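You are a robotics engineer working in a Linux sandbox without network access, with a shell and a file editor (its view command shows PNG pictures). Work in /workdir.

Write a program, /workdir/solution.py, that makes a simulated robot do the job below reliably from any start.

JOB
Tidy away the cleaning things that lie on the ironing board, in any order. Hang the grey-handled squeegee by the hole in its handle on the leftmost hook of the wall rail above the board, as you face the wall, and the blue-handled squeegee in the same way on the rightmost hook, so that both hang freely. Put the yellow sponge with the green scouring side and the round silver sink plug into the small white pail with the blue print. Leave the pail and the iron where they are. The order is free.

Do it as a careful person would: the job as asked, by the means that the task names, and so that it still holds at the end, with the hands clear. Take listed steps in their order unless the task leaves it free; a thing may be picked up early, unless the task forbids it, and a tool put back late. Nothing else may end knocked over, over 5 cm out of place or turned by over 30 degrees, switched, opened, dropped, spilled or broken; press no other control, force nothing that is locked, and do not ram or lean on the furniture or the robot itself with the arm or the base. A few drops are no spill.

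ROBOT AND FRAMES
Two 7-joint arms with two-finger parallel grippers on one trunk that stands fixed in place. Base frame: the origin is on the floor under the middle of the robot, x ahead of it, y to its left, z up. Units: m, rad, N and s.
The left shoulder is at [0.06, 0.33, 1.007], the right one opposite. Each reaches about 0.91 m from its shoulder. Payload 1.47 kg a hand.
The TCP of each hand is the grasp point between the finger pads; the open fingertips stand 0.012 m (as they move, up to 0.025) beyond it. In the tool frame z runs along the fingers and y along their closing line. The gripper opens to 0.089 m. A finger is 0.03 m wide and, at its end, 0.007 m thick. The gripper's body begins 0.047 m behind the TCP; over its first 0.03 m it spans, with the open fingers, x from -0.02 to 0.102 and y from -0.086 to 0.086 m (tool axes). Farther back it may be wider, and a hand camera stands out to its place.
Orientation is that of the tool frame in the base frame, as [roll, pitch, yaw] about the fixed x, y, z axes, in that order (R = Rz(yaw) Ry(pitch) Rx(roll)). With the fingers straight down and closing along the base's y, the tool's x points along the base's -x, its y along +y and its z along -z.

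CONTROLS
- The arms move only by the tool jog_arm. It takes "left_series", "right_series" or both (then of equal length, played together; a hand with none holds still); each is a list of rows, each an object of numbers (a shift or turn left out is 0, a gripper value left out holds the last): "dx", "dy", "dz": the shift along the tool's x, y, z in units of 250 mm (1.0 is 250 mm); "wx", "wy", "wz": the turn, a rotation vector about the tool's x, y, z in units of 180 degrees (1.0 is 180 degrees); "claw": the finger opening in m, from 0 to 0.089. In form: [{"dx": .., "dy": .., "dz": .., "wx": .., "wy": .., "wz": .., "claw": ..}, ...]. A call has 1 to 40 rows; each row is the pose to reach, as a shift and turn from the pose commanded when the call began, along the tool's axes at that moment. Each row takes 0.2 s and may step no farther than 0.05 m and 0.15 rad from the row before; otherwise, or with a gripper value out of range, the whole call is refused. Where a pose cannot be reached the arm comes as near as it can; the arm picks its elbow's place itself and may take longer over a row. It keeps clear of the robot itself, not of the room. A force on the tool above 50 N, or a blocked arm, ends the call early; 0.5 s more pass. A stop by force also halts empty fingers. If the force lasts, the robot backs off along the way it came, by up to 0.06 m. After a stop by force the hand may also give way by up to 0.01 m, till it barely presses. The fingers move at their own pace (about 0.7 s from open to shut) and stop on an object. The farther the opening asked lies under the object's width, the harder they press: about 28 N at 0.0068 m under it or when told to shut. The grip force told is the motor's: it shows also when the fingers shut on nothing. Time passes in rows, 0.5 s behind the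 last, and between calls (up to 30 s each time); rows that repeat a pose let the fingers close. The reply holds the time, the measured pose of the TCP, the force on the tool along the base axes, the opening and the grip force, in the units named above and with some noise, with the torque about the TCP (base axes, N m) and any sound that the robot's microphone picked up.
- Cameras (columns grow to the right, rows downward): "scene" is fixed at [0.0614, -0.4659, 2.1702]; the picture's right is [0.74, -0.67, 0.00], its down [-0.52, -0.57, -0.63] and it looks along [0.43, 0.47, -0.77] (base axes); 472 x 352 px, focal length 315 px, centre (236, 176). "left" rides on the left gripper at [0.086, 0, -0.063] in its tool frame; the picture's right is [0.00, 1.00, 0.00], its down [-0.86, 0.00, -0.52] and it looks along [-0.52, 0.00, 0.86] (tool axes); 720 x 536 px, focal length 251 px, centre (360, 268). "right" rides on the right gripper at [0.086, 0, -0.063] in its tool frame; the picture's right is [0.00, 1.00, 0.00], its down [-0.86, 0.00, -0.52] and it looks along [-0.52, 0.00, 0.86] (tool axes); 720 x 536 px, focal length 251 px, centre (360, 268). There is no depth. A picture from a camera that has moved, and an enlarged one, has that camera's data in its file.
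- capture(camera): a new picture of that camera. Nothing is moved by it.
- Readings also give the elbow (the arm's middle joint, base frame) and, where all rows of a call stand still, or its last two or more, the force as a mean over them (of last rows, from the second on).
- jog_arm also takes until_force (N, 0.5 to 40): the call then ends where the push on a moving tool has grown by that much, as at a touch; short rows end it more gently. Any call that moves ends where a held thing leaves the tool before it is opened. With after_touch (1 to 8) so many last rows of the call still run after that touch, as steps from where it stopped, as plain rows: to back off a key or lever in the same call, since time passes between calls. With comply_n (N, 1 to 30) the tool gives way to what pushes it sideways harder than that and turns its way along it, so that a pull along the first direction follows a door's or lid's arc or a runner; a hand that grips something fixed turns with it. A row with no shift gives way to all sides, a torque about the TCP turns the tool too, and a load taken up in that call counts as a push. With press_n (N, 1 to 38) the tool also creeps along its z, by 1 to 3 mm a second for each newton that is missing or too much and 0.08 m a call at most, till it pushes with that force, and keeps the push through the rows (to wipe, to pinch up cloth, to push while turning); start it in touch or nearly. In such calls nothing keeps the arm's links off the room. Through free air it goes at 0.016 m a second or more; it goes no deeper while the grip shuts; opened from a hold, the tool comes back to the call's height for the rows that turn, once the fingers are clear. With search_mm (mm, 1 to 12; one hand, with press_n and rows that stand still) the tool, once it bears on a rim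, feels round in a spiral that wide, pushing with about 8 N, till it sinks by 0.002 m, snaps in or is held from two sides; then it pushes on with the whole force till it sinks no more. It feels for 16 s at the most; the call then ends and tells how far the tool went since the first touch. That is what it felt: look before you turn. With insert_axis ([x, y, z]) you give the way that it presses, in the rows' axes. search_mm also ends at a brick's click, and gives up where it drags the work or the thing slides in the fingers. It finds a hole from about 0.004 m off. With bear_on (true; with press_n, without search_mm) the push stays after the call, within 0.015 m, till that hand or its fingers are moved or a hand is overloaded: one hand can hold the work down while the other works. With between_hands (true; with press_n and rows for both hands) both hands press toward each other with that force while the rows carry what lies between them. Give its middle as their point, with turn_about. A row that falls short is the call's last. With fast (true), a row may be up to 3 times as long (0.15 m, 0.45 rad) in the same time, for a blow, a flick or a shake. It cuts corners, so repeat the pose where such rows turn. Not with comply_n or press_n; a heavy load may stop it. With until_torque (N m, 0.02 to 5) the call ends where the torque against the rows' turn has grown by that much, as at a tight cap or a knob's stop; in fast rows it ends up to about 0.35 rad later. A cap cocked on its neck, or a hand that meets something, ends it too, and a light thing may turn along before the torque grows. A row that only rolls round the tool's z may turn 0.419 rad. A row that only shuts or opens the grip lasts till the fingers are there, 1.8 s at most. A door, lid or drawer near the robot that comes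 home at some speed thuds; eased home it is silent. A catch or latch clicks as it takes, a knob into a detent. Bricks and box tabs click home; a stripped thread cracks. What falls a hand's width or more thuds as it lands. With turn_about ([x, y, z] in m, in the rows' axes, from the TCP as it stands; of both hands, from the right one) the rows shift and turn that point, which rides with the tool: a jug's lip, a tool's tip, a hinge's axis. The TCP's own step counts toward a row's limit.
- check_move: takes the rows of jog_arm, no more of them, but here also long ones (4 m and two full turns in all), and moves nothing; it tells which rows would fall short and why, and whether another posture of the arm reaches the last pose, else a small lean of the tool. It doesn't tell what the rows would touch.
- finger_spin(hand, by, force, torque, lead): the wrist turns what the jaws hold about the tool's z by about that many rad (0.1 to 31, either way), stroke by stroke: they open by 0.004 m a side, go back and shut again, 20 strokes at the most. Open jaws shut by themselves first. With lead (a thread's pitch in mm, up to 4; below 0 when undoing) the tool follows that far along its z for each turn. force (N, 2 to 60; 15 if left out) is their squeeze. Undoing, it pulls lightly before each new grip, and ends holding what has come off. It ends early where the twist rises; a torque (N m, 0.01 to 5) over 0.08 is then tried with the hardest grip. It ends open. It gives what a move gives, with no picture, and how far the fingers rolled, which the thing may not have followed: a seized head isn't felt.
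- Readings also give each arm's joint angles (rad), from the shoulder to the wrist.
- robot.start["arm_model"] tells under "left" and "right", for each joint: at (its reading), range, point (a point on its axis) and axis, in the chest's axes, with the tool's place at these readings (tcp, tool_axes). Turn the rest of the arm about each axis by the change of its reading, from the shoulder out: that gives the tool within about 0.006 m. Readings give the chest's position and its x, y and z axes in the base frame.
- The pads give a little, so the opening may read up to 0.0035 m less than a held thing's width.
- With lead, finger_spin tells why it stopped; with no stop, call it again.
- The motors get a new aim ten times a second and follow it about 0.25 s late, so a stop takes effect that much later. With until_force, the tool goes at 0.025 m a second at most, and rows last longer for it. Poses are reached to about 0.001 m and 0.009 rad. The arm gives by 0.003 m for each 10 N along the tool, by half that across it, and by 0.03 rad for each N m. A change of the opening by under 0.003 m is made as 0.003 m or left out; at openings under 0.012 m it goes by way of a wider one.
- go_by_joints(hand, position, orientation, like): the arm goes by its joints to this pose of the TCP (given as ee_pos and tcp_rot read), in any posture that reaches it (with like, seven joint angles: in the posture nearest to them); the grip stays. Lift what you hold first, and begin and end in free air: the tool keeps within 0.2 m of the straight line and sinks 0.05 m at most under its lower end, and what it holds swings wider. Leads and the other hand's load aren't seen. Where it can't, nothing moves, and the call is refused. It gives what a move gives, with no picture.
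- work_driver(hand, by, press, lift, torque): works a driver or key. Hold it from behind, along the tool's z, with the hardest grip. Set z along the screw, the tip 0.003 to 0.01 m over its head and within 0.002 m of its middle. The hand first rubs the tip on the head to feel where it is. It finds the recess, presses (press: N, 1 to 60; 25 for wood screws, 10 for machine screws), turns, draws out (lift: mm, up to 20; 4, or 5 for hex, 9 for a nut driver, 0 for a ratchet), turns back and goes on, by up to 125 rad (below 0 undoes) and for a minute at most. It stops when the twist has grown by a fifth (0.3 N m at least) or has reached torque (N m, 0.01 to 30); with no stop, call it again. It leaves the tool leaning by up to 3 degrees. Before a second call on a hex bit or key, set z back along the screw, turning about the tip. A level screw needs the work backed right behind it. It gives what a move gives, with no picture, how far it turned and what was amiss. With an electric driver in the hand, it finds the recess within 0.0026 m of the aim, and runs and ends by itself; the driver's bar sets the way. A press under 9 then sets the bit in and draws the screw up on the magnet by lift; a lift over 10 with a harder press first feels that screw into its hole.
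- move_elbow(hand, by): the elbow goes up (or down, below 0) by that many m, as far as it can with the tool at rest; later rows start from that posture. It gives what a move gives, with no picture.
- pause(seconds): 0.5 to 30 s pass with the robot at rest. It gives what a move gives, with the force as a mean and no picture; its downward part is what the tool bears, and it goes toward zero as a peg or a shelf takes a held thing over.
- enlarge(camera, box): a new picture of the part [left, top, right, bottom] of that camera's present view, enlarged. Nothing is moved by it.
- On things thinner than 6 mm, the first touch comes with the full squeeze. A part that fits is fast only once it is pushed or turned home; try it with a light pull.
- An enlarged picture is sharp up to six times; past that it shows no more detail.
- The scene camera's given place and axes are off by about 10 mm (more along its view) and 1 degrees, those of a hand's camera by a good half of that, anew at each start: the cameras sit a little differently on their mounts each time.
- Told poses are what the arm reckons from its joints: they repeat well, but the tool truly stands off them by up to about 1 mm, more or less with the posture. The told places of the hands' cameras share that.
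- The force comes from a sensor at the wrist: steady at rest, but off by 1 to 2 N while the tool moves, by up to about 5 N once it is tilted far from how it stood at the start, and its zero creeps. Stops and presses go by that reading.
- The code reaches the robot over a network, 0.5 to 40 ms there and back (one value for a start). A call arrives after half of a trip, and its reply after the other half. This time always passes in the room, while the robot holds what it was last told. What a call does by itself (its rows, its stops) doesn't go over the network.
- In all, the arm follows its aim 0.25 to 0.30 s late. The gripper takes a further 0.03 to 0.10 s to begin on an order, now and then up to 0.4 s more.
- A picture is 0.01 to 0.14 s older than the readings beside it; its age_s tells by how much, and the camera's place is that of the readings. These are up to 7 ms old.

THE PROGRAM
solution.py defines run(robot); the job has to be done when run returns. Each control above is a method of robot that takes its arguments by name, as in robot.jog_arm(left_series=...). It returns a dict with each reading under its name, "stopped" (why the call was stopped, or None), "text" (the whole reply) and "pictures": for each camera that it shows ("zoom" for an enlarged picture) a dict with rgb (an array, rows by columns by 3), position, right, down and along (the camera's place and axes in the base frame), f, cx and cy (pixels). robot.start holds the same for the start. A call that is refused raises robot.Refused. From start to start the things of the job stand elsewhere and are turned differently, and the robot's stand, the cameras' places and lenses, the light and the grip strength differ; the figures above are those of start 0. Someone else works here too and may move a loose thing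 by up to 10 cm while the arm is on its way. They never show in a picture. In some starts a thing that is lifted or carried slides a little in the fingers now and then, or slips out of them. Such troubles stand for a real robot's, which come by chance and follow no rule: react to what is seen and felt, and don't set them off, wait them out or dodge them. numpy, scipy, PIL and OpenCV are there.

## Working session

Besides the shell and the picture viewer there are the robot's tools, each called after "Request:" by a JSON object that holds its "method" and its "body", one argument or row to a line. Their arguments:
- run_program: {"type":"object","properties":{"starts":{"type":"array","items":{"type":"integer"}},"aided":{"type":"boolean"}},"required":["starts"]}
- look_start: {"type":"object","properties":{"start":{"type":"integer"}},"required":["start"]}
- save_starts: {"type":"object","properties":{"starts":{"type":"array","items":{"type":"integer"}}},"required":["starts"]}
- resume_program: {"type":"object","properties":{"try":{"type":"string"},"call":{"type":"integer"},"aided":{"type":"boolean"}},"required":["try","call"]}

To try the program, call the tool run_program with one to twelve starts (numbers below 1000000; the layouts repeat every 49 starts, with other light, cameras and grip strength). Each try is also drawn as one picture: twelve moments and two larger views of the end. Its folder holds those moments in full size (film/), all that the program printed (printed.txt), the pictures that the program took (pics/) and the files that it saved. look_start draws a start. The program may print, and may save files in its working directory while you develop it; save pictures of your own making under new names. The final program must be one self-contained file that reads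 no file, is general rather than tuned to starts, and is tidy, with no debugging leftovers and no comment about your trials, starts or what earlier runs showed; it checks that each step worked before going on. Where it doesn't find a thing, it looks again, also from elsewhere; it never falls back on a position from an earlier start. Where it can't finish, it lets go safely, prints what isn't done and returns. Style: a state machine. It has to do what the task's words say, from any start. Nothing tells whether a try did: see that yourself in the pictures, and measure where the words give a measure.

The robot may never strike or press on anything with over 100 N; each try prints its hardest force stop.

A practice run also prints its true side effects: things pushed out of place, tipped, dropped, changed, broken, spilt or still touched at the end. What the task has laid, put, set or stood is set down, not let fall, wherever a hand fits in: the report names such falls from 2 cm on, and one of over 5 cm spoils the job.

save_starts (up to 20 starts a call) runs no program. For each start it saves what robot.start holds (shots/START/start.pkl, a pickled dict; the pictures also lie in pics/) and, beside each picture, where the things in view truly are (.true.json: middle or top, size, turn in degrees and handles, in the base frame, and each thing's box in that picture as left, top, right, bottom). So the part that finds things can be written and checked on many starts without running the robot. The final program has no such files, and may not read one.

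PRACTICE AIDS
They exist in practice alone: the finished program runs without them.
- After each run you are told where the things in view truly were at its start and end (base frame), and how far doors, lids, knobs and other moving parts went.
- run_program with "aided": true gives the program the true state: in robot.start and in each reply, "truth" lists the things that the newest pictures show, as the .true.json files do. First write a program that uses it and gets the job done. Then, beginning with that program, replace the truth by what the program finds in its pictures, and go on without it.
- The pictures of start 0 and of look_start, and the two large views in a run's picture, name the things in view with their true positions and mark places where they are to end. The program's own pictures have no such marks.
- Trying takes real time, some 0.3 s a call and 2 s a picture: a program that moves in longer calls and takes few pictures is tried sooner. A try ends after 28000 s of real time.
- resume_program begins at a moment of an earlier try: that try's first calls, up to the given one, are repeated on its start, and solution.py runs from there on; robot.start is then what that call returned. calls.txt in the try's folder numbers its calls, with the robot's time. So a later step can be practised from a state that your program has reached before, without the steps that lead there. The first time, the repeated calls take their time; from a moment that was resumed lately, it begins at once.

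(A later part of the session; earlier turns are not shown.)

```bash
cd /workdir && sed -n 960,1420p solution.py
```

```text
                tried.append(option.q)
                route = self.route(option.q, obstacles + self.other.obstacle())
                if route is not None and self.travel(route):
                    self.arrival = self.q
                    return option.index
        raise Trouble(f"the {self.hand} arm finds no free way")

    def go_along(self, ways, obstacles, on_the_way, effort):
        """Goes to the beginning of the best of these ways (cost, pose path) and returns its index."""
        if not ways:
            raise Trouble(f"the {self.hand} hand has nowhere to go")
        costs, paths = zip(*ways)
        options = self.options(paths, obstacles + self.other.obstacle(), hand_balls(self.gap), costs, effort)
        return self.go(options, on_the_way)


class Rig:
    """The robot and its newest readings."""

    def __init__(self, robot):
        self.robot = robot
        self.readings = dict(robot.start)
        self.random = np.random.default_rng(0)
        self.arms = {hand: Arm(self, hand) for hand in HANDS}

    def take_in(self, reply):
        self.readings.update(reply)
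        return reply

    def nearest_arm(self, point):
        return min(self.arms.values(), key=lambda arm: np.linalg.norm(point - arm.kin.shoulder))


# ---------------------------------------------------------------- the room and the things in it

BOARD_AREA = [-0.22, -1.12], [0.22, 0.02]
FAR = [2, 3, 2]
FACING_WALL = pose(axes=np.c_[Z, Y, -X])
MOUNT_SPREAD = np.array([0.01, 0.01, 0.01, 0.02, 0.02, 0.02, 0.03])
HANDLE_PLAY = np.array([0.003, 0.001, 0.0015, 0.012, 0.06, 0.012])
SURE, LIKELY = 1.0, 0.55
BLUE_TINT, NO_TINT, SPONGE_TINT = (-9, -0.2), (-0.2, 0.13), (0.13, 9)

Sighting = collections.namedtuple("Sighting", "quality shape frame")


def inside_board(points):
    """How far these points of the board's frame are from its edge; below zero beside the board."""
    along = -points[..., 1]
    return np.minimum(np.interp(along, BOARD_ALONG, BOARD_HALF_WIDTH) - np.abs(points[..., 0]), along)


def room_round(balls, obstacles):
    return min(((obstacle.distance(balls[:, :3]) - balls[:, 3]).min() for obstacle in obstacles), default=1.0)


def locate_board(views):
    angles = np.radians(np.arange(-70, 71, 2))
    (score, frame), = BOARD.seek(views, pose(BOARD_HEIGHT_GUESS * Z), [0, -0.4], [1.1, 0.9], 0.012, angles, 1)
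    return BOARD.fit(views, frame, [0.015, 0.015, 0.01, 0, 0, 0.02], 0.004) if score > 0.25 else None


def locate_rail(views, board):
    """Tries upright planes behind the board, one after the other."""
    lay = inverse(FACING_WALL) @ pose(RAIL_LENGTH / 2 * Y)
    found = [RAIL.seek(views, board @ pose(away * X) @ FACING_WALL, [0.35, -1.0], [1.0, -0.2], 0.004, [0], 1, lay)[0]
             for away in np.arange(0.1, 0.52, 0.012)]
    frames = [RAIL.fit(views, frame, [0.006, 0.004, 0.003, 0, 0, 0.012], 0.0015)
              for _, frame in sorted(found, key=lambda one: -one[0])[:6]]
    frames += [frame @ pose(side * HOOK_SPACING * Y) for frame in frames for side in (1, -1)]
    qualities = [RAIL.quality(views, frame, 0.0015) for frame in frames]
    return frames[np.argmax(qualities)] if max(qualities) > 0.13 else None


def locate_hook(views, guess):
    shifts = np.array(list(itertools.product(np.arange(-0.012, 0.0121, 0.002), repeat=3)))
    frames = guess @ twist(np.c_[shifts, 0 * shifts])
    frame = HOOK.fit(views, frames[HOOK.score(views, frames, 0.001).argmax()], [0.0012, 0.001, 0.0015, 0, 0, 0], 0.0004)
    quality = min(HOOK.quality([view], frame, 0.0004) for view in views)
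    return frame if quality > 0.1 else None


def locate_handle(view, guess, pads):
    """The squeegee may have slid in the fingers, and turned between their pads."""
    def fitted(frame):
        for freedom in (1, 0.4):
            frame = HANDLE.fit([view], frame, freedom * HANDLE_PLAY, 0.0002, pivot=pads)
        return HANDLE.quality([view], frame, 0.0003), frame

    slides = [[x, 0, 0, 0, angle, 0] for x in np.arange(-0.024, 0.025, 0.0015) for angle in np.arange(-0.4, 0.41, 0.02)]
    frames = guess @ pose(pads) @ twist(slides) @ pose(-pads)
    slid = frames[HANDLE.score([view], frames, 0.001).argmax()]
    quality, frame = max(fitted(guess), fitted(slid), key=lambda one: one[0])
    if np.linalg.norm(np.cross(frame[:3, 3] - guess[:3, 3], unit(guess[:3, 3] - view.eye))) < 0.0006:
        # It has not moved in the picture, so its uncertain distance is averaged with the one known.
        frame = guess @ twist(0.4 * untwist(inverse(guess) @ frame))
    return frame if quality > 0.15 else None


def hangs(view, hanging):
    frame = SQUEEGEE.fit([view], hanging, [0.002, 0.002, 0.002, 0.1, 0.05, 0.04], 0.001)
    quality = SQUEEGEE.quality([view], frame, 0.001)
    return quality > 0.12


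def calibrate(views, patch):
    """The camera's true mount and the board's true height: with them all views agree on the cover's specks."""
    def misses(guess):
        for view in views:
            view.remount(guess[:6])
        apart = [views[a].on_plane(here, guess[6]) - views[b].on_plane(there, guess[6])
                 for a, b, here, there in matches]
        return np.r_[np.vstack(apart)[:, :2].ravel() / 0.001, (guess - first) / MOUNT_SPREAD]

    first = guess = np.r_[np.zeros(6), patch[2, 3]]
    for search in (25, 5):
        patch = pose((guess[6] - patch[2, 3]) * Z) @ patch
        matches = fabric_matches([view.remount(guess[:6]) for view in views], patch, search)
        if sum(len(here) for _, _, here, _ in matches) < 40:
            return None
        guess = least_squares(misses, guess, loss="cauchy", f_scale=0.5, x_scale=0.01).x
    return guess if np.median(np.abs(misses(guess))) < 1 else None


class Thing:
    """A loose thing: the shapes that it may lie in, the range of its tint, and the hook that it belongs on, if any.

    Its `sureness` is the quality with which the last look showed it, in units of its least quality.
    """

    def __init__(self, name, shapes, tints, least_quality, hook=None):
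        self.name, self.shapes, self.tints, self.least_quality, self.hook = name, shapes, tints, least_quality, hook
        self.shape, self.frame = shapes[0], None
        self.lying, self.hung, self.done = True, False, False
        self.sureness = self.tries = self.threadings = 0

    def balls(self):
        return moved_balls(self.frame, self.shape.balls)

    def moved_from(self, frame):
        return np.linalg.norm(self.balls() - moved_balls(frame, self.shape.balls), axis=1).max()

    def coloured(self, views, points):
        """The share of these points that have the thing's tint."""
        tints = np.array([view.tint(points) for view in views])
        return ((tints > self.tints[0]) & (tints < self.tints[1])).sum() / max((~np.isnan(tints)).sum(), 3)

    @staticmethod
    def rate(views, shape, frame, most_turn):
        spread = [0.004, 0.004, 0, 0, 0, min(np.ptp(shape.angles[:2]) / 2, most_turn)]
        frame = shape.outline.fit(views, frame, spread, 0.0012, 9)
        return shape.outline.quality(views, frame, 0.0012), frame

    def search(self, views, plane, area):
        """What has the thing's outline and colour in this part of the plane, the best first."""
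        sightings = []
        for shape in self.shapes:
            for _, guess in shape.outline.seek(views, plane, *area, 0.004, shape.angles, 8, shape.lay):
                quality, frame = self.rate(views, shape, guess, np.pi)
                if shape.detail:
                    quality = min(quality, 3.5 * shape.detail.quality(views, frame, 0.0012))
                if self.coloured(views, apply(frame, shape.marks)) > 0.7:
                    sightings.append(Sighting(shape.credit * quality, shape, frame))
        return sorted(sightings, key=lambda one: -one.quality)

    def find(self, views, board, area, others, sureness):
        """Takes the best sighting that is this sure, lies on the board and is not in one of the other things."""
        for quality, shape, frame in self.search(views, board, area):
            balls = moved_balls(frame, shape.balls)
            if inside_board(apply(inverse(board), balls[:, :3].mean(0))) > 0.01 and room_round(balls, others) > -0.018:
                if quality > sureness * self.least_quality:
                    self.shape, self.frame, self.sureness, self.hung = shape, frame, quality / self.least_quality, False
                return

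    def follow(self, view, board, others):
        """Looks where the thing was and, if that place is in view and seems empty, round about it.

        A view that misses or only grazes the place tells nothing: the thing is then likely to be there still.
        """
        top = apply(self.frame, self.shape.outline.points).mean(0)
        share = self.shape.outline.share_seen([view], self.frame)
        if share < 0.3 or unit(view.eye - top)[2] < 0.35:
            self.sureness = LIKELY
            return
        quality, frame = self.rate([view], self.shape, self.frame, 0.04)
        self.sureness = quality / max(share, 0.45) / self.least_quality
        if self.sureness > SURE:
            self.frame = frame
        if self.sureness < 1.3 * SURE:
            spot = (inverse(board) @ self.frame @ inverse(self.shape.lay))[:2, 3]
            self.find([view], board, (spot - 0.14, spot + 0.14), others, 1.2 * max(self.sureness, SURE))


class World:
    """What is known of the room. `stand` holds the balls of the robot as it stood at first: that space is free."""

    def __init__(self, board, stand):
        self.board, self.stand = board, stand
        self.rail, self.measured_hooks = None, {}
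        self.pail = Thing("pail", [PAIL_SHAPE], (-9, 9), 0.18)
        self.plug = Thing("sink plug", [PLUG_SHAPE, OVERTURNED_PLUG_SHAPE], NO_TINT, 0.135)
        self.sponge = Thing("sponge", SPONGE_SHAPES, SPONGE_TINT, 0.24)
        self.things = [self.plug, self.sponge, Thing("grey squeegee", [SQUEEGEE_SHAPE], NO_TINT, 0.17, hook=0),
                       Thing("blue squeegee", [SQUEEGEE_SHAPE], BLUE_TINT, 0.17, hook=HOOK_COUNT - 1)]

    def undone(self):
        return ", ".join(thing.name for thing in self.things if not thing.done)

    def in_turn(self, views):
        """The things on the board, the large ones first, each with the others as obstacles; the pail hides the rest."""
        things = [thing for thing in [self.pail] + self.things[::-1] if thing.lying]
        for thing in things:
            yield thing, [Balls(other.balls()) for other in things if other is not thing and other.frame is not None]
            if thing is self.pail and thing.frame is not None:
                hull = apply(thing.frame, np.vstack([PAIL.points, PAIL_SHAPE.marks * [1, 1, 0]]))
                for view in views:
                    if view.depth(hull).min() > 0:
                        view.hide_hull(hull)

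    def find_all(self, views):
        """Seeks everything afresh; the more often a thing was tried, the fainter a sighting will do."""
        for thing in [self.pail] + self.things:
            thing.frame = None
        for thing, others in self.in_turn(views):
            thing.find(views, self.board, BOARD_AREA, others, SURE - 0.02 * thing.tries)

    def follow_all(self, view):
        for thing, others in self.in_turn([view]):
            if thing.frame is not None:
                thing.follow(view, self.board, others)

    def in_pail(self, thing, view):
        """Whether a picture from above the pail shows this thing in it."""
        if thing is self.sponge:
            inside = plane_grid(self.pail.frame @ pose(0.04 * Z), [-0.05] * 2, [0.05] * 2, 0.005)
            return thing.coloured([view], inside) > 0.2
        height = PAIL_FLOOR + self.sponge.done * SPONGE_SIZE[2]
        sightings = thing.search([view], self.pail.frame @ pose(height * Z), ([-0.042] * 2, [0.042] * 2))
        return any(one.quality > thing.least_quality for one in sightings)

    def hook(self, thing):
        return self.measured_hooks.get(thing.hook, self.rail @ pose(-thing.hook * HOOK_SPACING * Y))

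    def goal(self, thing):
        """The frame of the pail or hook where this thing belongs; None while that is unknown."""
        if thing.hook is None:
            return self.pail.frame
        return None if self.rail is None else self.hook(thing)

    def side_wall(self, frame, y):
        """All to the right of this y, where a wall may be, but for the robot's own place."""
        stand = moved_balls(inverse(frame), self.stand)
        return Box(frame, [-3, -3, -2], [3, min(y, (stand[:, 1] - stand[:, 3]).min() - 0.03), 2])

    def room(self):
        """What stands fast or hangs, and the space beyond the rail's ends, where shelves and walls may be."""
        iron = Box(self.board, [-0.16, -0.01, -1], [0.18, 0.2, 0.15])
        behind = Box(np.eye(4), [-2, -2, 0], [-0.35, 2, 3])
        if self.rail is None:
            unknown = [Box(self.board, low, FAR) for low in ([0.2, -3, -1], [0.11, -3, 0.62], [-0.12, -0.18, 0.3])]
            return [iron, behind, self.side_wall(self.board, -BOARD_ALONG[-1]), *unknown]
        wall = Box(self.rail, [WALL_BEHIND_HOOK, -3, -2], FAR)
        hooks = Box(self.rail, [-0.018, -RAIL_LENGTH - 0.06, -0.005], [1, 0.06, 0.08])
        shelves = [Box(self.rail, low, FAR) for low in ([-0.25, 0.33, -0.24], [-0.12, 0.36, -0.38])]
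        hanging = [Box(self.hook(thing), [-depth, -0.135, -0.18], [1, 0.135, 0])
                   for thing in self.things if thing.hung for depth in ([0.035] if thing.done else [0.035, 0.18])]
        return [iron, behind, self.side_wall(self.rail, -RAIL_LENGTH - 0.42), wall, hooks, *shelves, *hanging]

    def top(self):
        return Box(self.board, [-3, -3, -1], [3, 3, 0])

    def aloft(self):
        """The obstacles for moves that stay above everything on the board, wherever that may lie."""
        return self.room() + [self.top(), Box(self.board, [-0.19, -0.92, -1], [0.19, 0, PAIL_HEIGHT + 0.005])]

    def loose(self, but):
        """The things on the board as obstacles; the pail's handle stands out from it."""
        return [Column(thing.frame[:3, 3], PAIL_RADIUS + 0.01, thing.frame[2, 3] + PAIL_HEIGHT) if thing is self.pail
                else Balls(thing.balls())
                for thing in [self.pail] + self.things if thing.lying and thing.frame is not None and thing is not but]

    def down_to(self, thing):
        """The obstacles for a move down to this thing."""
        return self.room() + [Touchable(self.top())] + self.loose(thing)

    def is_free(self, place, thing):
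        return room_round(moved_balls(place, thing.shape.balls), self.room() + self.loose(thing)) > -0.005

    def free_places(self, thing):
        """Poses in which the thing lies wholly on the board and well clear of the others."""
        spots = itertools.product(np.arange(-0.16, 0.17, 0.04), np.arange(-0.95, 0, 0.05), range(0, 360, 15))
        places = np.array([level([x, y, 0], np.radians(angle)) for x, y, angle in spots]) @ thing.shape.lay
        points = thing.shape.balls[:, :3] @ places[:, :3, :3].transpose(0, 2, 1) + places[:, None, :3, 3]
        room = np.min([other.distance(apply(self.board, points)) - thing.shape.balls[:, 3]
                       for other in self.room() + self.loose(thing)], 0)
        return self.board @ places[(inside_board(points).min(1) > 0.015) & (room.min(1) > 0.02)]


# ---------------------------------------------------------------- planning

Plan = collections.namedtuple("Plan", "cost thing arm grip options place")
HOVER = 0.15
RELEASE = 0.009

# The way of a hole on to its hook, in the hook's frame (mm and degrees). Over the tip the hole is nearly upright:
# the wire's x, how far under the hole's middle its axis crosses the wire, its height, and its tilt over the style's.
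ENTRY_ROWS = [(-45, 9, 38, 4), (-18.2, 9, 38, 4), (-18.2, 9, 33.5, 4), (-18.2, 7.5, 25, 3), (-18.2, 5.3, 21.5, 2),
              (-18.2, 2.7, 18, 1), (-18.1, 0, 14.5, 0), (-17.2, 0, 11.8, 0)]
# Then the squeegee swings down: the hole's x and z, and the tilt. Too much tilt for the depth would wedge it.
SWING_ROWS = [(-16.3, 9.5, 20), (-15.1, 7.2, 26), (-14.3, 5.9, 32), (-13.4, 4.9, 38), (-12.4, 4, 44), (-11.4, 2.8, 50),
              (-10, 1.6, 58), (-8.2, 0.6, 66), (-6.2, -0.3, 74), (-4, -0.8, 82)]
SIGHT_SIDES = (0.07, 0, -0.07)
DROOPS = (0.17, 0.07, 0.02)
BACK_OFF = 0.08

# A style of hanging: the entry tilt, the spin about the hole that eases the reach, and the tilt when letting go.
Style = collections.namedtuple("Style", "entry spin last cost")
STYLES = [Style(entry, spin, last, (entry - 8) / 25 + abs(spin) / 70 + (82 - last) / 40)
          for entry in (8, 14, 20) for spin in (0, 18, -18, 36, -36) for last in (82, 66)]


def at_hook(hook, place, tilt, spin):
    fade = np.clip((65 - tilt) / 40, 0, 1)
    return hook @ pose(place) @ turn(-np.radians(tilt) * Y) @ turn(np.radians(spin * fade) * Z)


def sighting_poses(hook, style):
    """Poses of the squeegee from which the hand's camera sees the hook."""
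    return [at_hook(hook, [-0.065, side, -0.02], 30, style.spin) for side in SIGHT_SIDES]


def entry_poses(hook, style):
    rows = [(x, under, z, style.entry + tilt) for x, under, z, tilt in ENTRY_ROWS]
    return [at_hook(hook, [(x - under * np.sin(np.radians(tilt))) / 1000, 0, z / 1000], tilt, style.spin)
            for x, under, z, tilt in rows]


def swing_poses(hook, style):
    return [at_hook(hook, [x / 1000, 0, z / 1000], tilt, style.spin) for x, z, tilt in SWING_ROWS if tilt <= style.last]


def hanging_path(hook, style, grip_pose):
    """The tool's path at the hook: sighting, threading, swinging and backing off."""
    swing = swing_poses(hook, style)
    swing += swing[-1:] * (len(SWING_ROWS) - len(swing))
    return np.array(sighting_poses(hook, style) + entry_poses(hook, style) + swing
                    + [pose(-BACK_OFF * hook[:3, 0]) @ swing[-1]]) @ grip_pose


def descent(target):
    return [pose(height * Z) @ target for height in np.linspace(HOVER, 0, 5)]


def pail_poses(world, thing, grip):
    """Tool poses that bring the thing deep into the pail with the hand clear of its wall, and their costs."""
    load = moved_balls(inverse(grip.pose), thing.shape.balls)
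    balls = np.vstack([load, hand_balls(grip.width + RELEASE)])
    support = PAIL_FLOOR + world.plug.done * PLUG_HEIGHT / 2 + world.sponge.done * SPONGE_SIZE[2]
    falls, shifts = np.arange(0.036, -0.001, -0.002), np.arange(-0.03, 0.031, 0.003)
    found = []
    for lean in range(-12, 43, 6):
        x, y, z, radius = moved_balls(leaning(lean), balls).T
        lowest = support - (z - radius)[:len(load)].min()
        below_rim = PAIL_HEIGHT - (z + lowest + np.r_[np.arange(0.12, 0.036, -0.008), falls][:, None, None])
        wall = PAIL_RADIUS - 0.002 - PAIL_TAPER * np.maximum(below_rim, 0)
        to_wall = np.maximum(wall - np.hypot(x + shifts[:, None], y), 0)
        room = (np.hypot(to_wall, np.minimum(below_rim, 0)) - radius).min(-1)
        room = np.minimum.accumulate(room)[-len(falls):]
        tilt = np.arccos(np.clip((leaning(lean) @ inverse(grip.pose))[2, 2], -1, 1))
        cost = np.where(room > 0.003, 50 * falls[:, None] + 80 * np.maximum(0.01 - room, 0) + tilt, np.inf)
        i, j = np.unravel_index(cost.argmin(), cost.shape)
        found.append((cost[i, j], pose([shifts[j], 0, lowest + falls[i]]) @ leaning(lean)))
    found = [one for one in sorted(found, key=lambda one: one[0])[:3] if np.isfinite(one[0])]
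    return [(cost, world.pail.frame @ turn(angle * Z) @ tool)
            for cost, tool in found for angle in np.radians(np.arange(0, 360, 30))]


def drooped(grip, droop):
    """The tool's pose on a squeegee whose blade has sunk by this angle between the pads."""
    pads = apply(grip.pose, PADS_ON_HANDLE)
    return pose(pads) @ turn(droop * Y) @ pose(-pads) @ grip.pose


def goal_ways(world, thing, grip, droop):
    """Paths on which a hand with this grip brings the thing where it belongs, and their costs."""
    if thing.hook is None:
        return [(cost, descent(tool)) for cost, tool in pail_poses(world, thing, grip)]
    return [(style.cost + cost, hanging_path(world.hook(thing), style, drooped(grip, droop + reserve)))
            for style in STYLES for reserve, cost in ((0.1, 0), (0, 1))]


def goal_obstacles(world, thing):
    return world.down_to(world.pail) if thing.hook is None else world.aloft()


def best_of_each(options, keys):
    """The least cost for each key that has an option."""
    return {keys[option.index]: option.cost for option in options[::-1]}


def useful_grips(world, arm, thing, droop):
    """The grips with which this arm gets the thing to its goal; their costs include that way's."""
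    grips = thing.shape.grips if thing.hook is None else HANGING_GRIPS
    ways = [(k, cost, path) for k, grip in enumerate(grips) for cost, path in goal_ways(world, thing, grip, droop)]
    if not ways:
        return []
    keys, costs, paths = zip(*ways)
    options = arm.options(paths, goal_obstacles(world, thing), hand_balls(grips[0].width), costs, 2600)
    return [grips[k]._replace(cost=grips[k].cost + cost) for k, cost in best_of_each(options, keys).items()]


def pick_options(world, arm, thing, frames, grips):
    """Options to go down to the thing in one of these poses; an option's index counts the grips within the poses."""
    if not len(frames) or not grips:
        return []
    paths = [descent(frame @ grip.pose) for frame in frames for grip in grips]
    costs = [grip.cost for _ in frames for grip in grips]
    return arm.options(paths, world.down_to(thing), hand_balls(grips[0].opening), costs, 1500)


def plan_direct(world, thing, useful):
    """A plan to take the thing from where it lies to its goal, or None."""
    plans = []
    for arm, grips in useful.items():
        options = pick_options(world, arm, thing, [thing.frame], grips)
        if options:
            cost, k, _ = options[0]
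            plans.append(Plan(cost, thing, arm, grips[k], [one for one in options if one.index == k], None))
    return min(plans, key=lambda plan: plan.cost, default=None)


def plan_shift(world, thing, useful, random):
    """A plan to lay the thing elsewhere on the board, so that it can be taken to its goal from there, or None."""
    places = world.free_places(thing)
    places = places[random.permutation(len(places))[:400]]
    worth = np.full(len(places), np.inf)
    for arm, grips in useful.items():
        for option in pick_options(world, arm, thing, places, grips):
            worth[option.index // len(grips)] = min(worth[option.index // len(grips)], option.cost)
    order = [k for k in np.argsort(worth)[:40] if np.isfinite(worth[k])]
    plans = []
    for arm in useful:
        options = pick_options(world, arm, thing, [thing.frame], thing.shape.grips)
        picks = best_of_each(options, range(len(thing.shape.grips)))
        keys = list(picks)
        grips = [thing.shape.grips[k]._replace(cost=picks[k]) for k in keys]
        for put in pick_options(world, arm, thing, places[order], grips):
            place, k = order[put.index // len(keys)], keys[put.index % len(keys)]
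            plans.append(Plan(put.cost + 2 * worth[place], thing, arm, thing.shape.grips[k],
                              [one for one in options if one.index == k], places[place]))
    return min(plans, key=lambda plan: plan.cost, default=None)


# ---------------------------------------------------------------- the state machine

MOST_TRIES, MOST_RETRIES, MOST_TROUBLES = 12, 3, 70
TOUCH, LIGHT_PUSH = 6.0, 2.5
GIVE_PER_NEWTON = 0.00015

# Views for calibrating a camera: its side, and how far its eye is along and over the board and its aim along it.
CALIBRATION_VIEWS = [(1, 0.25, 0.215, 0.07), (1, -0.09, 0.25, -0.07),
```

```bash
cd /workdir && sed -n 1420,1921p solution.py
```

```text
CALIBRATION_VIEWS = [(1, 0.25, 0.215, 0.07), (1, -0.09, 0.25, -0.07),
                     (-1, -0.07, 0.26, -0.07), (-1, -0.11, 0.215, 0.07)]
SURVEY_SPOTS = {"left": (-0.18, -0.4), "right": (-0.74, -0.52)}

# What the enlarged pictures have to hold, in the frames of the hook, the squeegee and the tool.
HOOK_SURROUNDINGS = mirrored([[-0.025, 0.02, -0.015], [0.015, 0.02, 0.055]])
HANDLE_SURROUNDINGS = mirrored([[0.03, 0.03, 0.015], [-0.06, 0.03, 0]])
BETWEEN_THE_PADS = plane_grid(pose(0.012 * Z), [-0.01, -0.012], [0.011, 0.013], 0.004).reshape(-1, 3)

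# Where one threading after the other aims, in the hook's frame.
THREADING_SEARCH = 0.0012 * np.array([0 * X, 0 * X, -Z, -X, 0 * X, Y, -Y, X])


class Job:
    """Each state is a method that returns the next state. A state that raises Trouble leads to `recover`."""

    def __init__(self, robot):
        self.rig = Rig(robot)
        self.arm = self.rig.arms["right"]
        self.parked = {self.arm.other}
        self.calibrated = set()
        self.world = self.plan = None
        self.entered = collections.Counter()
        self.troubles = self.retries = 0
        self.way_back = []
        self.held = self.first_gap = self.goal = None
        self.hook = self.style = self.unloaded = self.aside = None

    def run(self):
        state = self.find_board
        while state is not None:
            self.entered[state] += 1
            try:
                state = state()
            except Trouble as trouble:
                print(f"{state.__name__}: {trouble}")
                self.troubles += 1
                ending = {self.give_up: self.clear_away, self.clear_away: self.report}
                hopeless = self.troubles >= MOST_TROUBLES if self.held is None else self.retries > 3 * MOST_RETRIES
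                state = ending.get(state, self.give_up if hopeless else self.recover)

    # getting to know the room

    def find_board(self):
        if self.entered[self.find_board] == 1:
            views = [arm.first_view for arm in self.rig.arms.values()]
        else:
            for arm in self.rig.arms.values():
                arm.move(arm.aim @ turn(0.4 * (-1) ** self.entered[self.find_board] * Z) @ pose(-0.02 * Z))
            views = [arm.look() for arm in self.rig.arms.values()]
        board = locate_board(views)
        if board is None:
            raise Trouble("the ironing board is not seen")
        self.world = World(board, np.vstack([arm.body() for arm in self.rig.arms.values()]))
        return self.set_up

    def set_up(self):
        """Goes on with what is still unknown; the left arm stays still till the wall is known."""
        left, right = (self.rig.arms[hand] for hand in HANDS)
        if self.world is None:
            return self.find_board if self.entered[self.find_board] < 4 else self.report
        if right not in self.calibrated:
            self.use(right)
            return self.calibrate
        if self.world.rail is None and self.entered[self.find_rail] < 4:
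            return self.find_rail
        if left not in self.calibrated:
            self.use(left)
            return self.calibrate
        return self.survey

    def calibrate(self):
        arm, world = self.arm, self.world
        arm.calibrations += 1
        if arm.calibrations == 3:
            self.calibrated.add(arm)
        along = apply(inverse(world.board), arm.kin.shoulder)[1]
        along += np.sign(-0.5 - along) * 0.1 * arm.calibrations
        patch = world.board @ pose(np.clip(along, -0.72, -0.22) * Y)
        views = [self.look_from(apply(patch, [0, eye, up]), apply(patch, aim * Y), side * patch[:3, 1] + 1.5 * Z, 50)
                 for side, eye, up, aim in CALIBRATION_VIEWS]
        arm.cast += np.nanmedian([view.tint(plane_grid(patch, [-0.15, -0.2], [0.15, 0.2], 0.01)) for view in views])
        found = calibrate(views, patch)
        if found is None:
            raise Trouble(f"the {arm.hand} camera's views do not agree")
        arm.mount, world.board[2, 3] = found[:6], found[6]
        self.calibrated.add(arm)
        return self.set_up

    def find_rail(self):
        board, again = self.world.board, self.entered[self.find_rail] - 1
        x, y, _ = apply(inverse(board), self.arm.kin.shoulder)
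        eyes = [[min(x + 0.25, -0.17), y + side + 0.04 * again, 0.56 + 0.05 * again * (-1) ** again]
                for side in (0.08, 0.35)]
        views = [self.look_from(apply(board, eye), apply(board, [0.3, -0.58, 0.62]), Z) for eye in eyes]
        self.world.rail = locate_rail(views, board)
        if self.world.rail is None:
            raise Trouble("the hook rail is not seen")
        return self.set_up

    def survey(self):
        """Looks over the whole board, each time from slightly other places."""
        views = []
        aside = 0.05 * np.sin(2.4 * (self.entered[self.survey] - 1))
        for arm in (self.arm, self.arm.other):
            self.use(arm)
            views += [self.look_down(along + aside) for along in SURVEY_SPOTS[arm.hand]]
        self.world.find_all(views)
        return self.check_goals

    def check_goals(self):
        """Looks whether the things that were not found on the board are where they belong."""
        world = self.world
        for thing in world.things:
            if thing.frame is None and not thing.done and world.goal(thing) is not None:
                self.use(self.rig.nearest_arm(world.goal(thing)[:3, 3]))
                self.look_at_goal(thing)
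        return self.choose

    # choosing and taking a thing

    def choose(self):
        world = self.world
        ready = [thing for thing in self.left_to_do() if thing.frame is not None and world.goal(thing) is not None]
        waiting = [world.sponge] if world.plug in ready and world.sponge in ready else []
        for things, droop in itertools.product(([thing for thing in ready if thing not in waiting], waiting), DROOPS):
            useful = {}
            for thing in things:
                useful[thing] = {arm: useful_grips(world, arm, thing, droop) for arm in self.rig.arms.values()}
                self.plan = plan_direct(world, thing, useful[thing])
                if self.plan:
                    return self.approach
            for thing in things:
                self.plan = plan_shift(world, thing, useful[thing], self.rig.random)
                if self.plan:
                    return self.approach
        if not self.left_to_do():
            return self.clear_away
        for thing in self.left_to_do():
            thing.tries += 3
        raise Trouble("not seen or out of reach: " + world.undone())

    def approach(self):
        plan = self.plan
        plan.thing.tries += 1
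        self.retries = 0
        self.use(plan.arm)
        self.arm.claw(plan.grip.opening)
        self.arm.go(plan.options, self.world.aloft())
        return self.align

    def align(self):
        """Goes down in two stages, and looks before each one whether the things still lie where they did."""
        arm, world, thing = self.arm, self.world, self.plan.thing
        for height in (0.06, 0):
            before = thing.frame
            self.look_at_thing()
            target = thing.frame @ self.plan.grip.pose
            above = pose((arm.aim[2, 3] - target[2, 3]) * Z) @ target
            if thing.moved_from(before) > 0.02:
                return self.withdraw
            if not arm.can_follow([above, target], world.down_to(thing)):
                arm.shun()
                return self.withdraw
            arm.move(above)
            self.way_back.append(above)
            if arm.lower(pose(height * Z) @ target, TOUCH) > 0.004:
                raise Trouble(f"the hand met something over the {thing.name}")
        before = thing.frame
        self.look_at_thing()
        return self.withdraw if thing.moved_from(before) > 0.012 else self.grasp

    def withdraw(self):
        print(f"the way to the {self.plan.thing.name} is planned anew")
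        self.go_back()
        return self.choose

    def grasp(self):
        arm, thing, grip = self.arm, self.plan.thing, self.plan.grip
        arm.claw(grip.squeeze)
        arm.wait(0.7)
        if not self.grip_is_right():
            raise Trouble(f"the fingers did not close on the {thing.name}")
        self.take_load(inverse(arm.pose) @ thing.frame)
        thing.lying = False
        arm.move(pose(0.02 * Z) @ arm.aim, step=0.007)
        arm.move(pose((HOVER - 0.02) * Z) @ arm.aim)
        self.way_back = []
        self.check_hold()
        self.first_gap = arm.gap
        return self.carry

    def carry(self):
        losing_hold = self.arm.gap < self.first_gap - 0.0015
        if self.plan.place is not None or self.retries > MOST_RETRIES or losing_hold:
            return self.go_to_place
        return self.go_to_pail if self.plan.thing.hook is None else self.sight_hook

    def go_to_place(self):
        """Brings the thing over a free place on the board, if possible the planned one, and if possible level."""
        arm, world, thing = self.arm, self.world, self.plan.thing
        planned = thing.frame if self.plan.place is None else self.plan.place
        free = world.free_places(thing)
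        places = [planned, *free[self.rig.random.permutation(len(free))[:200]]]
        choices = [(cost + 5 * (place is not planned or self.retries % 2), place, place @ grip_pose)
                   for place in places if world.is_free(place, thing)
                   for cost, grip_pose in ((0, inverse(self.held)), (3, self.plan.grip.pose))]
        ways = [(cost, descent(tool)) for cost, _, tool in choices]
        _, thing.frame, self.goal = choices[arm.go_along(ways, world.down_to(thing), world.aloft(), 5000)]
        world.follow_all(arm.look())
        if not world.is_free(thing.frame, thing):
            raise Trouble(f"the place for the {thing.name} is no longer free")
        return self.set_down

    def set_down(self):
        arm, thing, top = self.arm, self.plan.thing, [self.world.top()]
        self.check_hold()
        self.way_back = [arm.aim]
        arm.move(pose((arm.aim[2, 3] - self.goal[2, 3]) * Z) @ self.goal)
        dip = room_round(thing.balls(), top) - room_round(moved_balls(self.goal, arm.load), top)
        if arm.lower(self.goal, 4.0) > max(dip, 0) + 0.012:
            raise Trouble(f"the {thing.name} met something over the board")
        self.release(self.plan.grip.opening)
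        self.go_back()
        self.look_at_thing()
        return self.choose

    def confirm(self):
        """Looks whether the thing that was just let go is where it belongs."""
        self.look_at_goal(self.plan.thing)
        if not self.plan.thing.done:
            raise Trouble(f"the {self.plan.thing.name} is not seen where it belongs")
        return self.choose

    # the pail

    def go_to_pail(self):
        arm, world = self.arm, self.world
        poses = pail_poses(world, self.plan.thing, self.plan.grip)
        ways = [(cost, descent(tool)) for cost, tool in poses]
        target = poses[arm.go_along(ways, world.down_to(world.pail), world.aloft(), 1000)][1]
        self.goal = inverse(world.pail.frame) @ target
        return self.put_in_pail

    def put_in_pail(self):
        arm, world, pail = self.arm, self.world, self.world.pail
        before = pail.frame
        pail.follow(arm.look(), world.board, [])
        if pail.sureness < SURE:
            along = apply(inverse(world.board), before[:3, 3])[1]
            pail.find([self.look_down(along + side) for side in (0.18, -0.18)], world.board, BOARD_AREA, [], SURE)
            raise Trouble("the pail is not seen under the hand")
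        if np.linalg.norm(pail.frame[:3, 3] - before[:3, 3]) > 0.015:
            print("the pail has moved")
            return self.go_to_pail
        self.check_hold()
        target = pose(pail.frame[:3, 3] - before[:3, 3]) @ before @ self.goal
        arm.move(pose(HOVER * Z) @ target)
        self.way_back = [arm.aim]
        left = arm.lower(target, 3.5)
        if left > 0.02 + 0.005 * self.retries:
            raise Trouble(f"the {self.plan.thing.name} met something on its way into the pail")
        self.release(self.plan.grip.width + RELEASE)
        self.plan.thing.frame = None
        self.go_back()
        return self.confirm

    # the hooks

    def sight_hook(self):
        """Measures the hook with the same camera that sees the hole, from three sides."""
        arm, world = self.arm, self.world
        self.measure_hole()
        hook, grip_pose = world.hook(self.plan.thing), inverse(self.held)
        ways = [(style.cost, hanging_path(hook, style, grip_pose)) for style in STYLES]
        self.style = STYLES[arm.go_along(ways, world.aloft(), world.aloft(), 2500)]
        views = []
        for squeegee in sighting_poses(hook, self.style):
            arm.move(squeegee @ grip_pose)
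            arm.wait(0.7)
            views.append(arm.look_closely(apply(hook, HOOK_SURROUNDINGS)))
        hook = locate_hook(views, hook)
        if hook is None:
            raise Trouble("the hook is not seen clearly")
        world.measured_hooks[self.plan.thing.hook] = hook
        return self.thread

    def thread(self):
        """Brings the hole down over the hook's tip. A handle that meets the tip instead turns in the fingers."""
        arm, thing = self.arm, self.plan.thing
        self.hook = self.world.hook(thing) @ pose(THREADING_SEARCH[thing.threadings % len(THREADING_SEARCH)])
        thing.threadings += 1
        before, high, above, *inward = entry_poses(self.hook, self.style)
        self.way_back = []
        for squeegee in (before, high, above):
            self.measure_hole()
            self.way_back.append(arm.aim)
            arm.move(squeegee @ inverse(self.held), step=0.012)
        arm.settle(arm.aim, self.held[:3, 3])
        self.unloaded, self.aside = arm.force(), np.zeros(3)
        for squeegee in inward:
            self.guide(squeegee, LIGHT_PUSH)
            if self.measure_hole() > 0.003:
                raise Trouble("the hole has missed the hook")
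        return self.swing

    def swing(self):
        """Swings the threaded squeegee down. The farther the tool tilts, the less exact is the force reading."""
        for k, squeegee in enumerate(swing_poses(self.hook, self.style)):
            slack = LIGHT_PUSH + 0.4 * k
            self.guide(squeegee, slack)
            if self.measure_hole() > 0.0012 and k < 4:
                self.guide(squeegee, slack)
        return self.test_hook

    def test_hook(self):
        """A light pull down the handle: the hook has to hold against it."""
        arm = self.arm
        if not arm.feel(-(arm.pose @ self.held)[:3, 0], 0.008, 2.5):
            self.way_back = [pose(-BACK_OFF * self.hook[:3, 0]) @ arm.aim]
            raise Trouble("the hook does not hold the squeegee")
        return self.let_go

    def let_go(self):
        thing = self.plan.thing
        self.release(self.plan.grip.opening)
        self.way_back, thing.frame, thing.hung = [], None, True
        self.arm.move(pose(-BACK_OFF * self.hook[:3, 0]) @ self.arm.aim, step=0.012)
        self.arm.wait(2)
        return self.confirm

    # trouble and the end

    def recover(self):
        """Backs out of the step; goes on with a thing that is still held, else starts afresh from looking."""
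        arm = self.arm
        if self.held is not None:
            self.retries += 1
            hole = (arm.pose @ self.held)[:3, 3]
            on_hook = self.hook is not None and np.linalg.norm(hole - self.hook[:3, 3]) < 0.027
            slipped = not self.still_held()
            if on_hook and (slipped or not self.way_back):
                return self.let_go
            if slipped:
                print(f"the {self.plan.thing.name} has slipped from the hand")
                self.release(self.plan.grip.opening)
        elif self.way_back:
            arm.claw(self.plan.grip.opening)
        self.go_back()
        if self.held is not None:
            return self.carry
        self.plan = None
        return self.set_up

    def give_up(self):
        """Sets what is still held down on the nearest part of the board, or on whatever lies there."""
        arm = self.arm
        self.go_back()
        if self.held is not None:
            board = self.world.board
            *spot, height = apply(inverse(board) @ arm.pose, arm.load[:, :3].mean(0))
            arm.move(pose(board[:3, :2] @ (np.clip(spot, [-0.1, -0.75], [0.08, -0.18]) - spot)) @ arm.aim)
            self.way_back = [arm.aim]
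            arm.lower(pose(-height * Z) @ arm.aim, 4.0)
            self.release(self.plan.grip.opening)
            self.go_back()
        return self.report if self.world is None else self.clear_away

    def clear_away(self):
        for arm in (self.arm, self.arm.other):
            self.park(arm)
        return self.report

    def report(self):
        undone = "everything" if self.world is None else self.world.undone()
        print("not done: " + undone if undone else "all is tidied away")

    # what the states share

    def left_to_do(self):
        return [thing for thing in self.world.things if not thing.done and thing.tries < MOST_TRIES]

    def use(self, arm):
        self.park(arm.other)
        self.parked.discard(arm)
        self.arm = arm

    def park(self, arm):
        """Takes the hand out to its own side, fingers down."""
        if arm not in self.parked:
            ways = []
            for degrees in range(10, 111, 20):
                angle = np.sign(arm.kin.shoulder[1]) * np.radians(degrees)
                spot = arm.kin.shoulder + 0.25 * heading(angle) + 0.24 * Z
                ways.append((abs(degrees - 70) / 60, [level(spot, angle + np.pi) @ DOWN]))
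            arm.go_along(ways, self.world.aloft(), self.world.aloft(), 150)
            self.parked.add(arm)

    def look_from(self, eye, target, camera_side, most_roll=180):
        """A picture of the target from as near to the eye as the arm can get."""
        arm = self.arm
        inward = unit(arm.kin.shoulder + 0.25 * Z - eye)
        ways = []
        for pull, roll in itertools.product(np.arange(0, 0.3, 0.04), (0, 25, -25, 50, -50, 90, -90, 180)):
            if abs(roll) <= most_roll:
                there = eye + pull * inward
                side = apply(turn(np.radians(roll) * unit(target - there)), camera_side)
                ways.append((10 * pull + min(abs(roll), 60) / 90, [arm.viewpoint(there, target, side)]))
        arm.go_along(ways, self.world.aloft(), self.world.aloft(), 600)
        return arm.look()

    def look_down(self, along):
        board = self.world.board
        return self.look_from(apply(board, [-0.03, along, 0.34]), apply(board, [-0.05, along, 0]), -board[:3, 0])

    def look_at_thing(self):
        self.world.follow_all(self.arm.look())
        if self.plan.thing.sureness < LIKELY:
            raise Trouble(f"the {self.plan.thing.name} is not where it was")

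    def look_at_goal(self, thing):
        thing.done = self.seen_in_pail(thing) if thing.hook is None else self.seen_on_hook(thing)
        thing.lying = not thing.done

    def seen_in_pail(self, thing):
        world = self.world
        self.arm.claw(OPEN)
        view = self.look_from(apply(world.pail.frame, 0.28 * Z), world.pail.frame[:3, 3], -world.board[:3, 0])
        world.pail.follow(view, world.board, [])
        return world.in_pail(thing, view)

    def seen_on_hook(self, thing):
        hook = self.world.hook(thing)
        hanging = at_hook(hook, [-0.003, 0, -0.003], 89, 0)
        views = (self.look_from(apply(hook, [-0.28, side, -0.1]), apply(hook, -0.08 * Z), Z) for side in (0.08, -0.08))
        just_hung = thing.hung and self.plan is not None
        seen = (just_hung and hangs(self.arm.look(), hanging)) or any(hangs(view, hanging) for view in views)
        thing.hung |= seen
        return seen

    def go_back(self):
        """Retraces the way that the hand came in on."""
        way, self.way_back = self.way_back[::-1], []
        for target in way:
            if self.arm.slide(target, step=0.015, until_force=20) or self.arm.miss(target) > 0.01:
                raise Trouble(f"the {self.arm.hand} hand is held on its way back")

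    def take_load(self, held):
        self.held = held
        self.arm.load = moved_balls(held, self.plan.thing.shape.balls)

    def release(self, opening):
        self.arm.claw(opening)
        self.held, self.arm.load = None, NO_LOAD
        self.plan.thing.lying = True

    def grip_is_right(self):
        grip = self.plan.grip
        return max(grip.squeeze - 0.003, 0.45 * grip.width) < self.arm.gap < grip.width + 0.007

    def still_held(self):
        """The fingers stay apart when they lose the soft sponge, so it is felt by their force or seen between them."""
        arm, thing = self.arm, self.plan.thing
        arm.wait(1)
        if thing is not self.world.sponge:
            return self.grip_is_right()
        pads = apply(arm.pose, BETWEEN_THE_PADS)
        return arm.reading("finger_force") > 0.9 or thing.coloured([arm.look_closely(pads)], pads) > 0.5

    def check_hold(self):
        if not self.still_held():
            raise Trouble(f"the {self.plan.thing.name} is not in the hand")

    def measure_hole(self):
        """Finds anew where the squeegee's hole is in the hand and tells how far it has moved."""
        arm = self.arm
        self.check_hold()
        before = arm.pose @ self.held
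        pads = apply(inverse(self.held), PADS_ON_HANDLE)
        now = locate_handle(arm.look_closely(apply(before, HANDLE_SURROUNDINGS)), before, pads)
        if now is None:
            raise Trouble(f"the hole of the {self.plan.thing.name} is not seen")
        self.take_load(inverse(arm.pose) @ now)
        return np.linalg.norm(now[:3, 3] - before[:3, 3])

    def guide(self, squeegee, slack):
        """Brings the squeegee to this pose on the hook, giving way where the wire pushes on the hole's side."""
        arm = self.arm
        self.way_back.append(arm.aim)
        for _ in range(4):
            arm.move(pose(self.aside) @ squeegee @ inverse(self.held), step=0.006)
            push = (arm.force() - self.unloaded) @ squeegee[:3, :3]
            wedged = abs(push[2]) > slack + 2
            if wedged or np.linalg.norm(push[:2]) < slack:
                break
            self.aside += GIVE_PER_NEWTON * squeegee[:3, :2] @ push[:2]
        if wedged or np.linalg.norm(push) > slack + 6:
            raise Trouble("the hole binds on the hook")


def run(robot):
    Job(robot).run()
```

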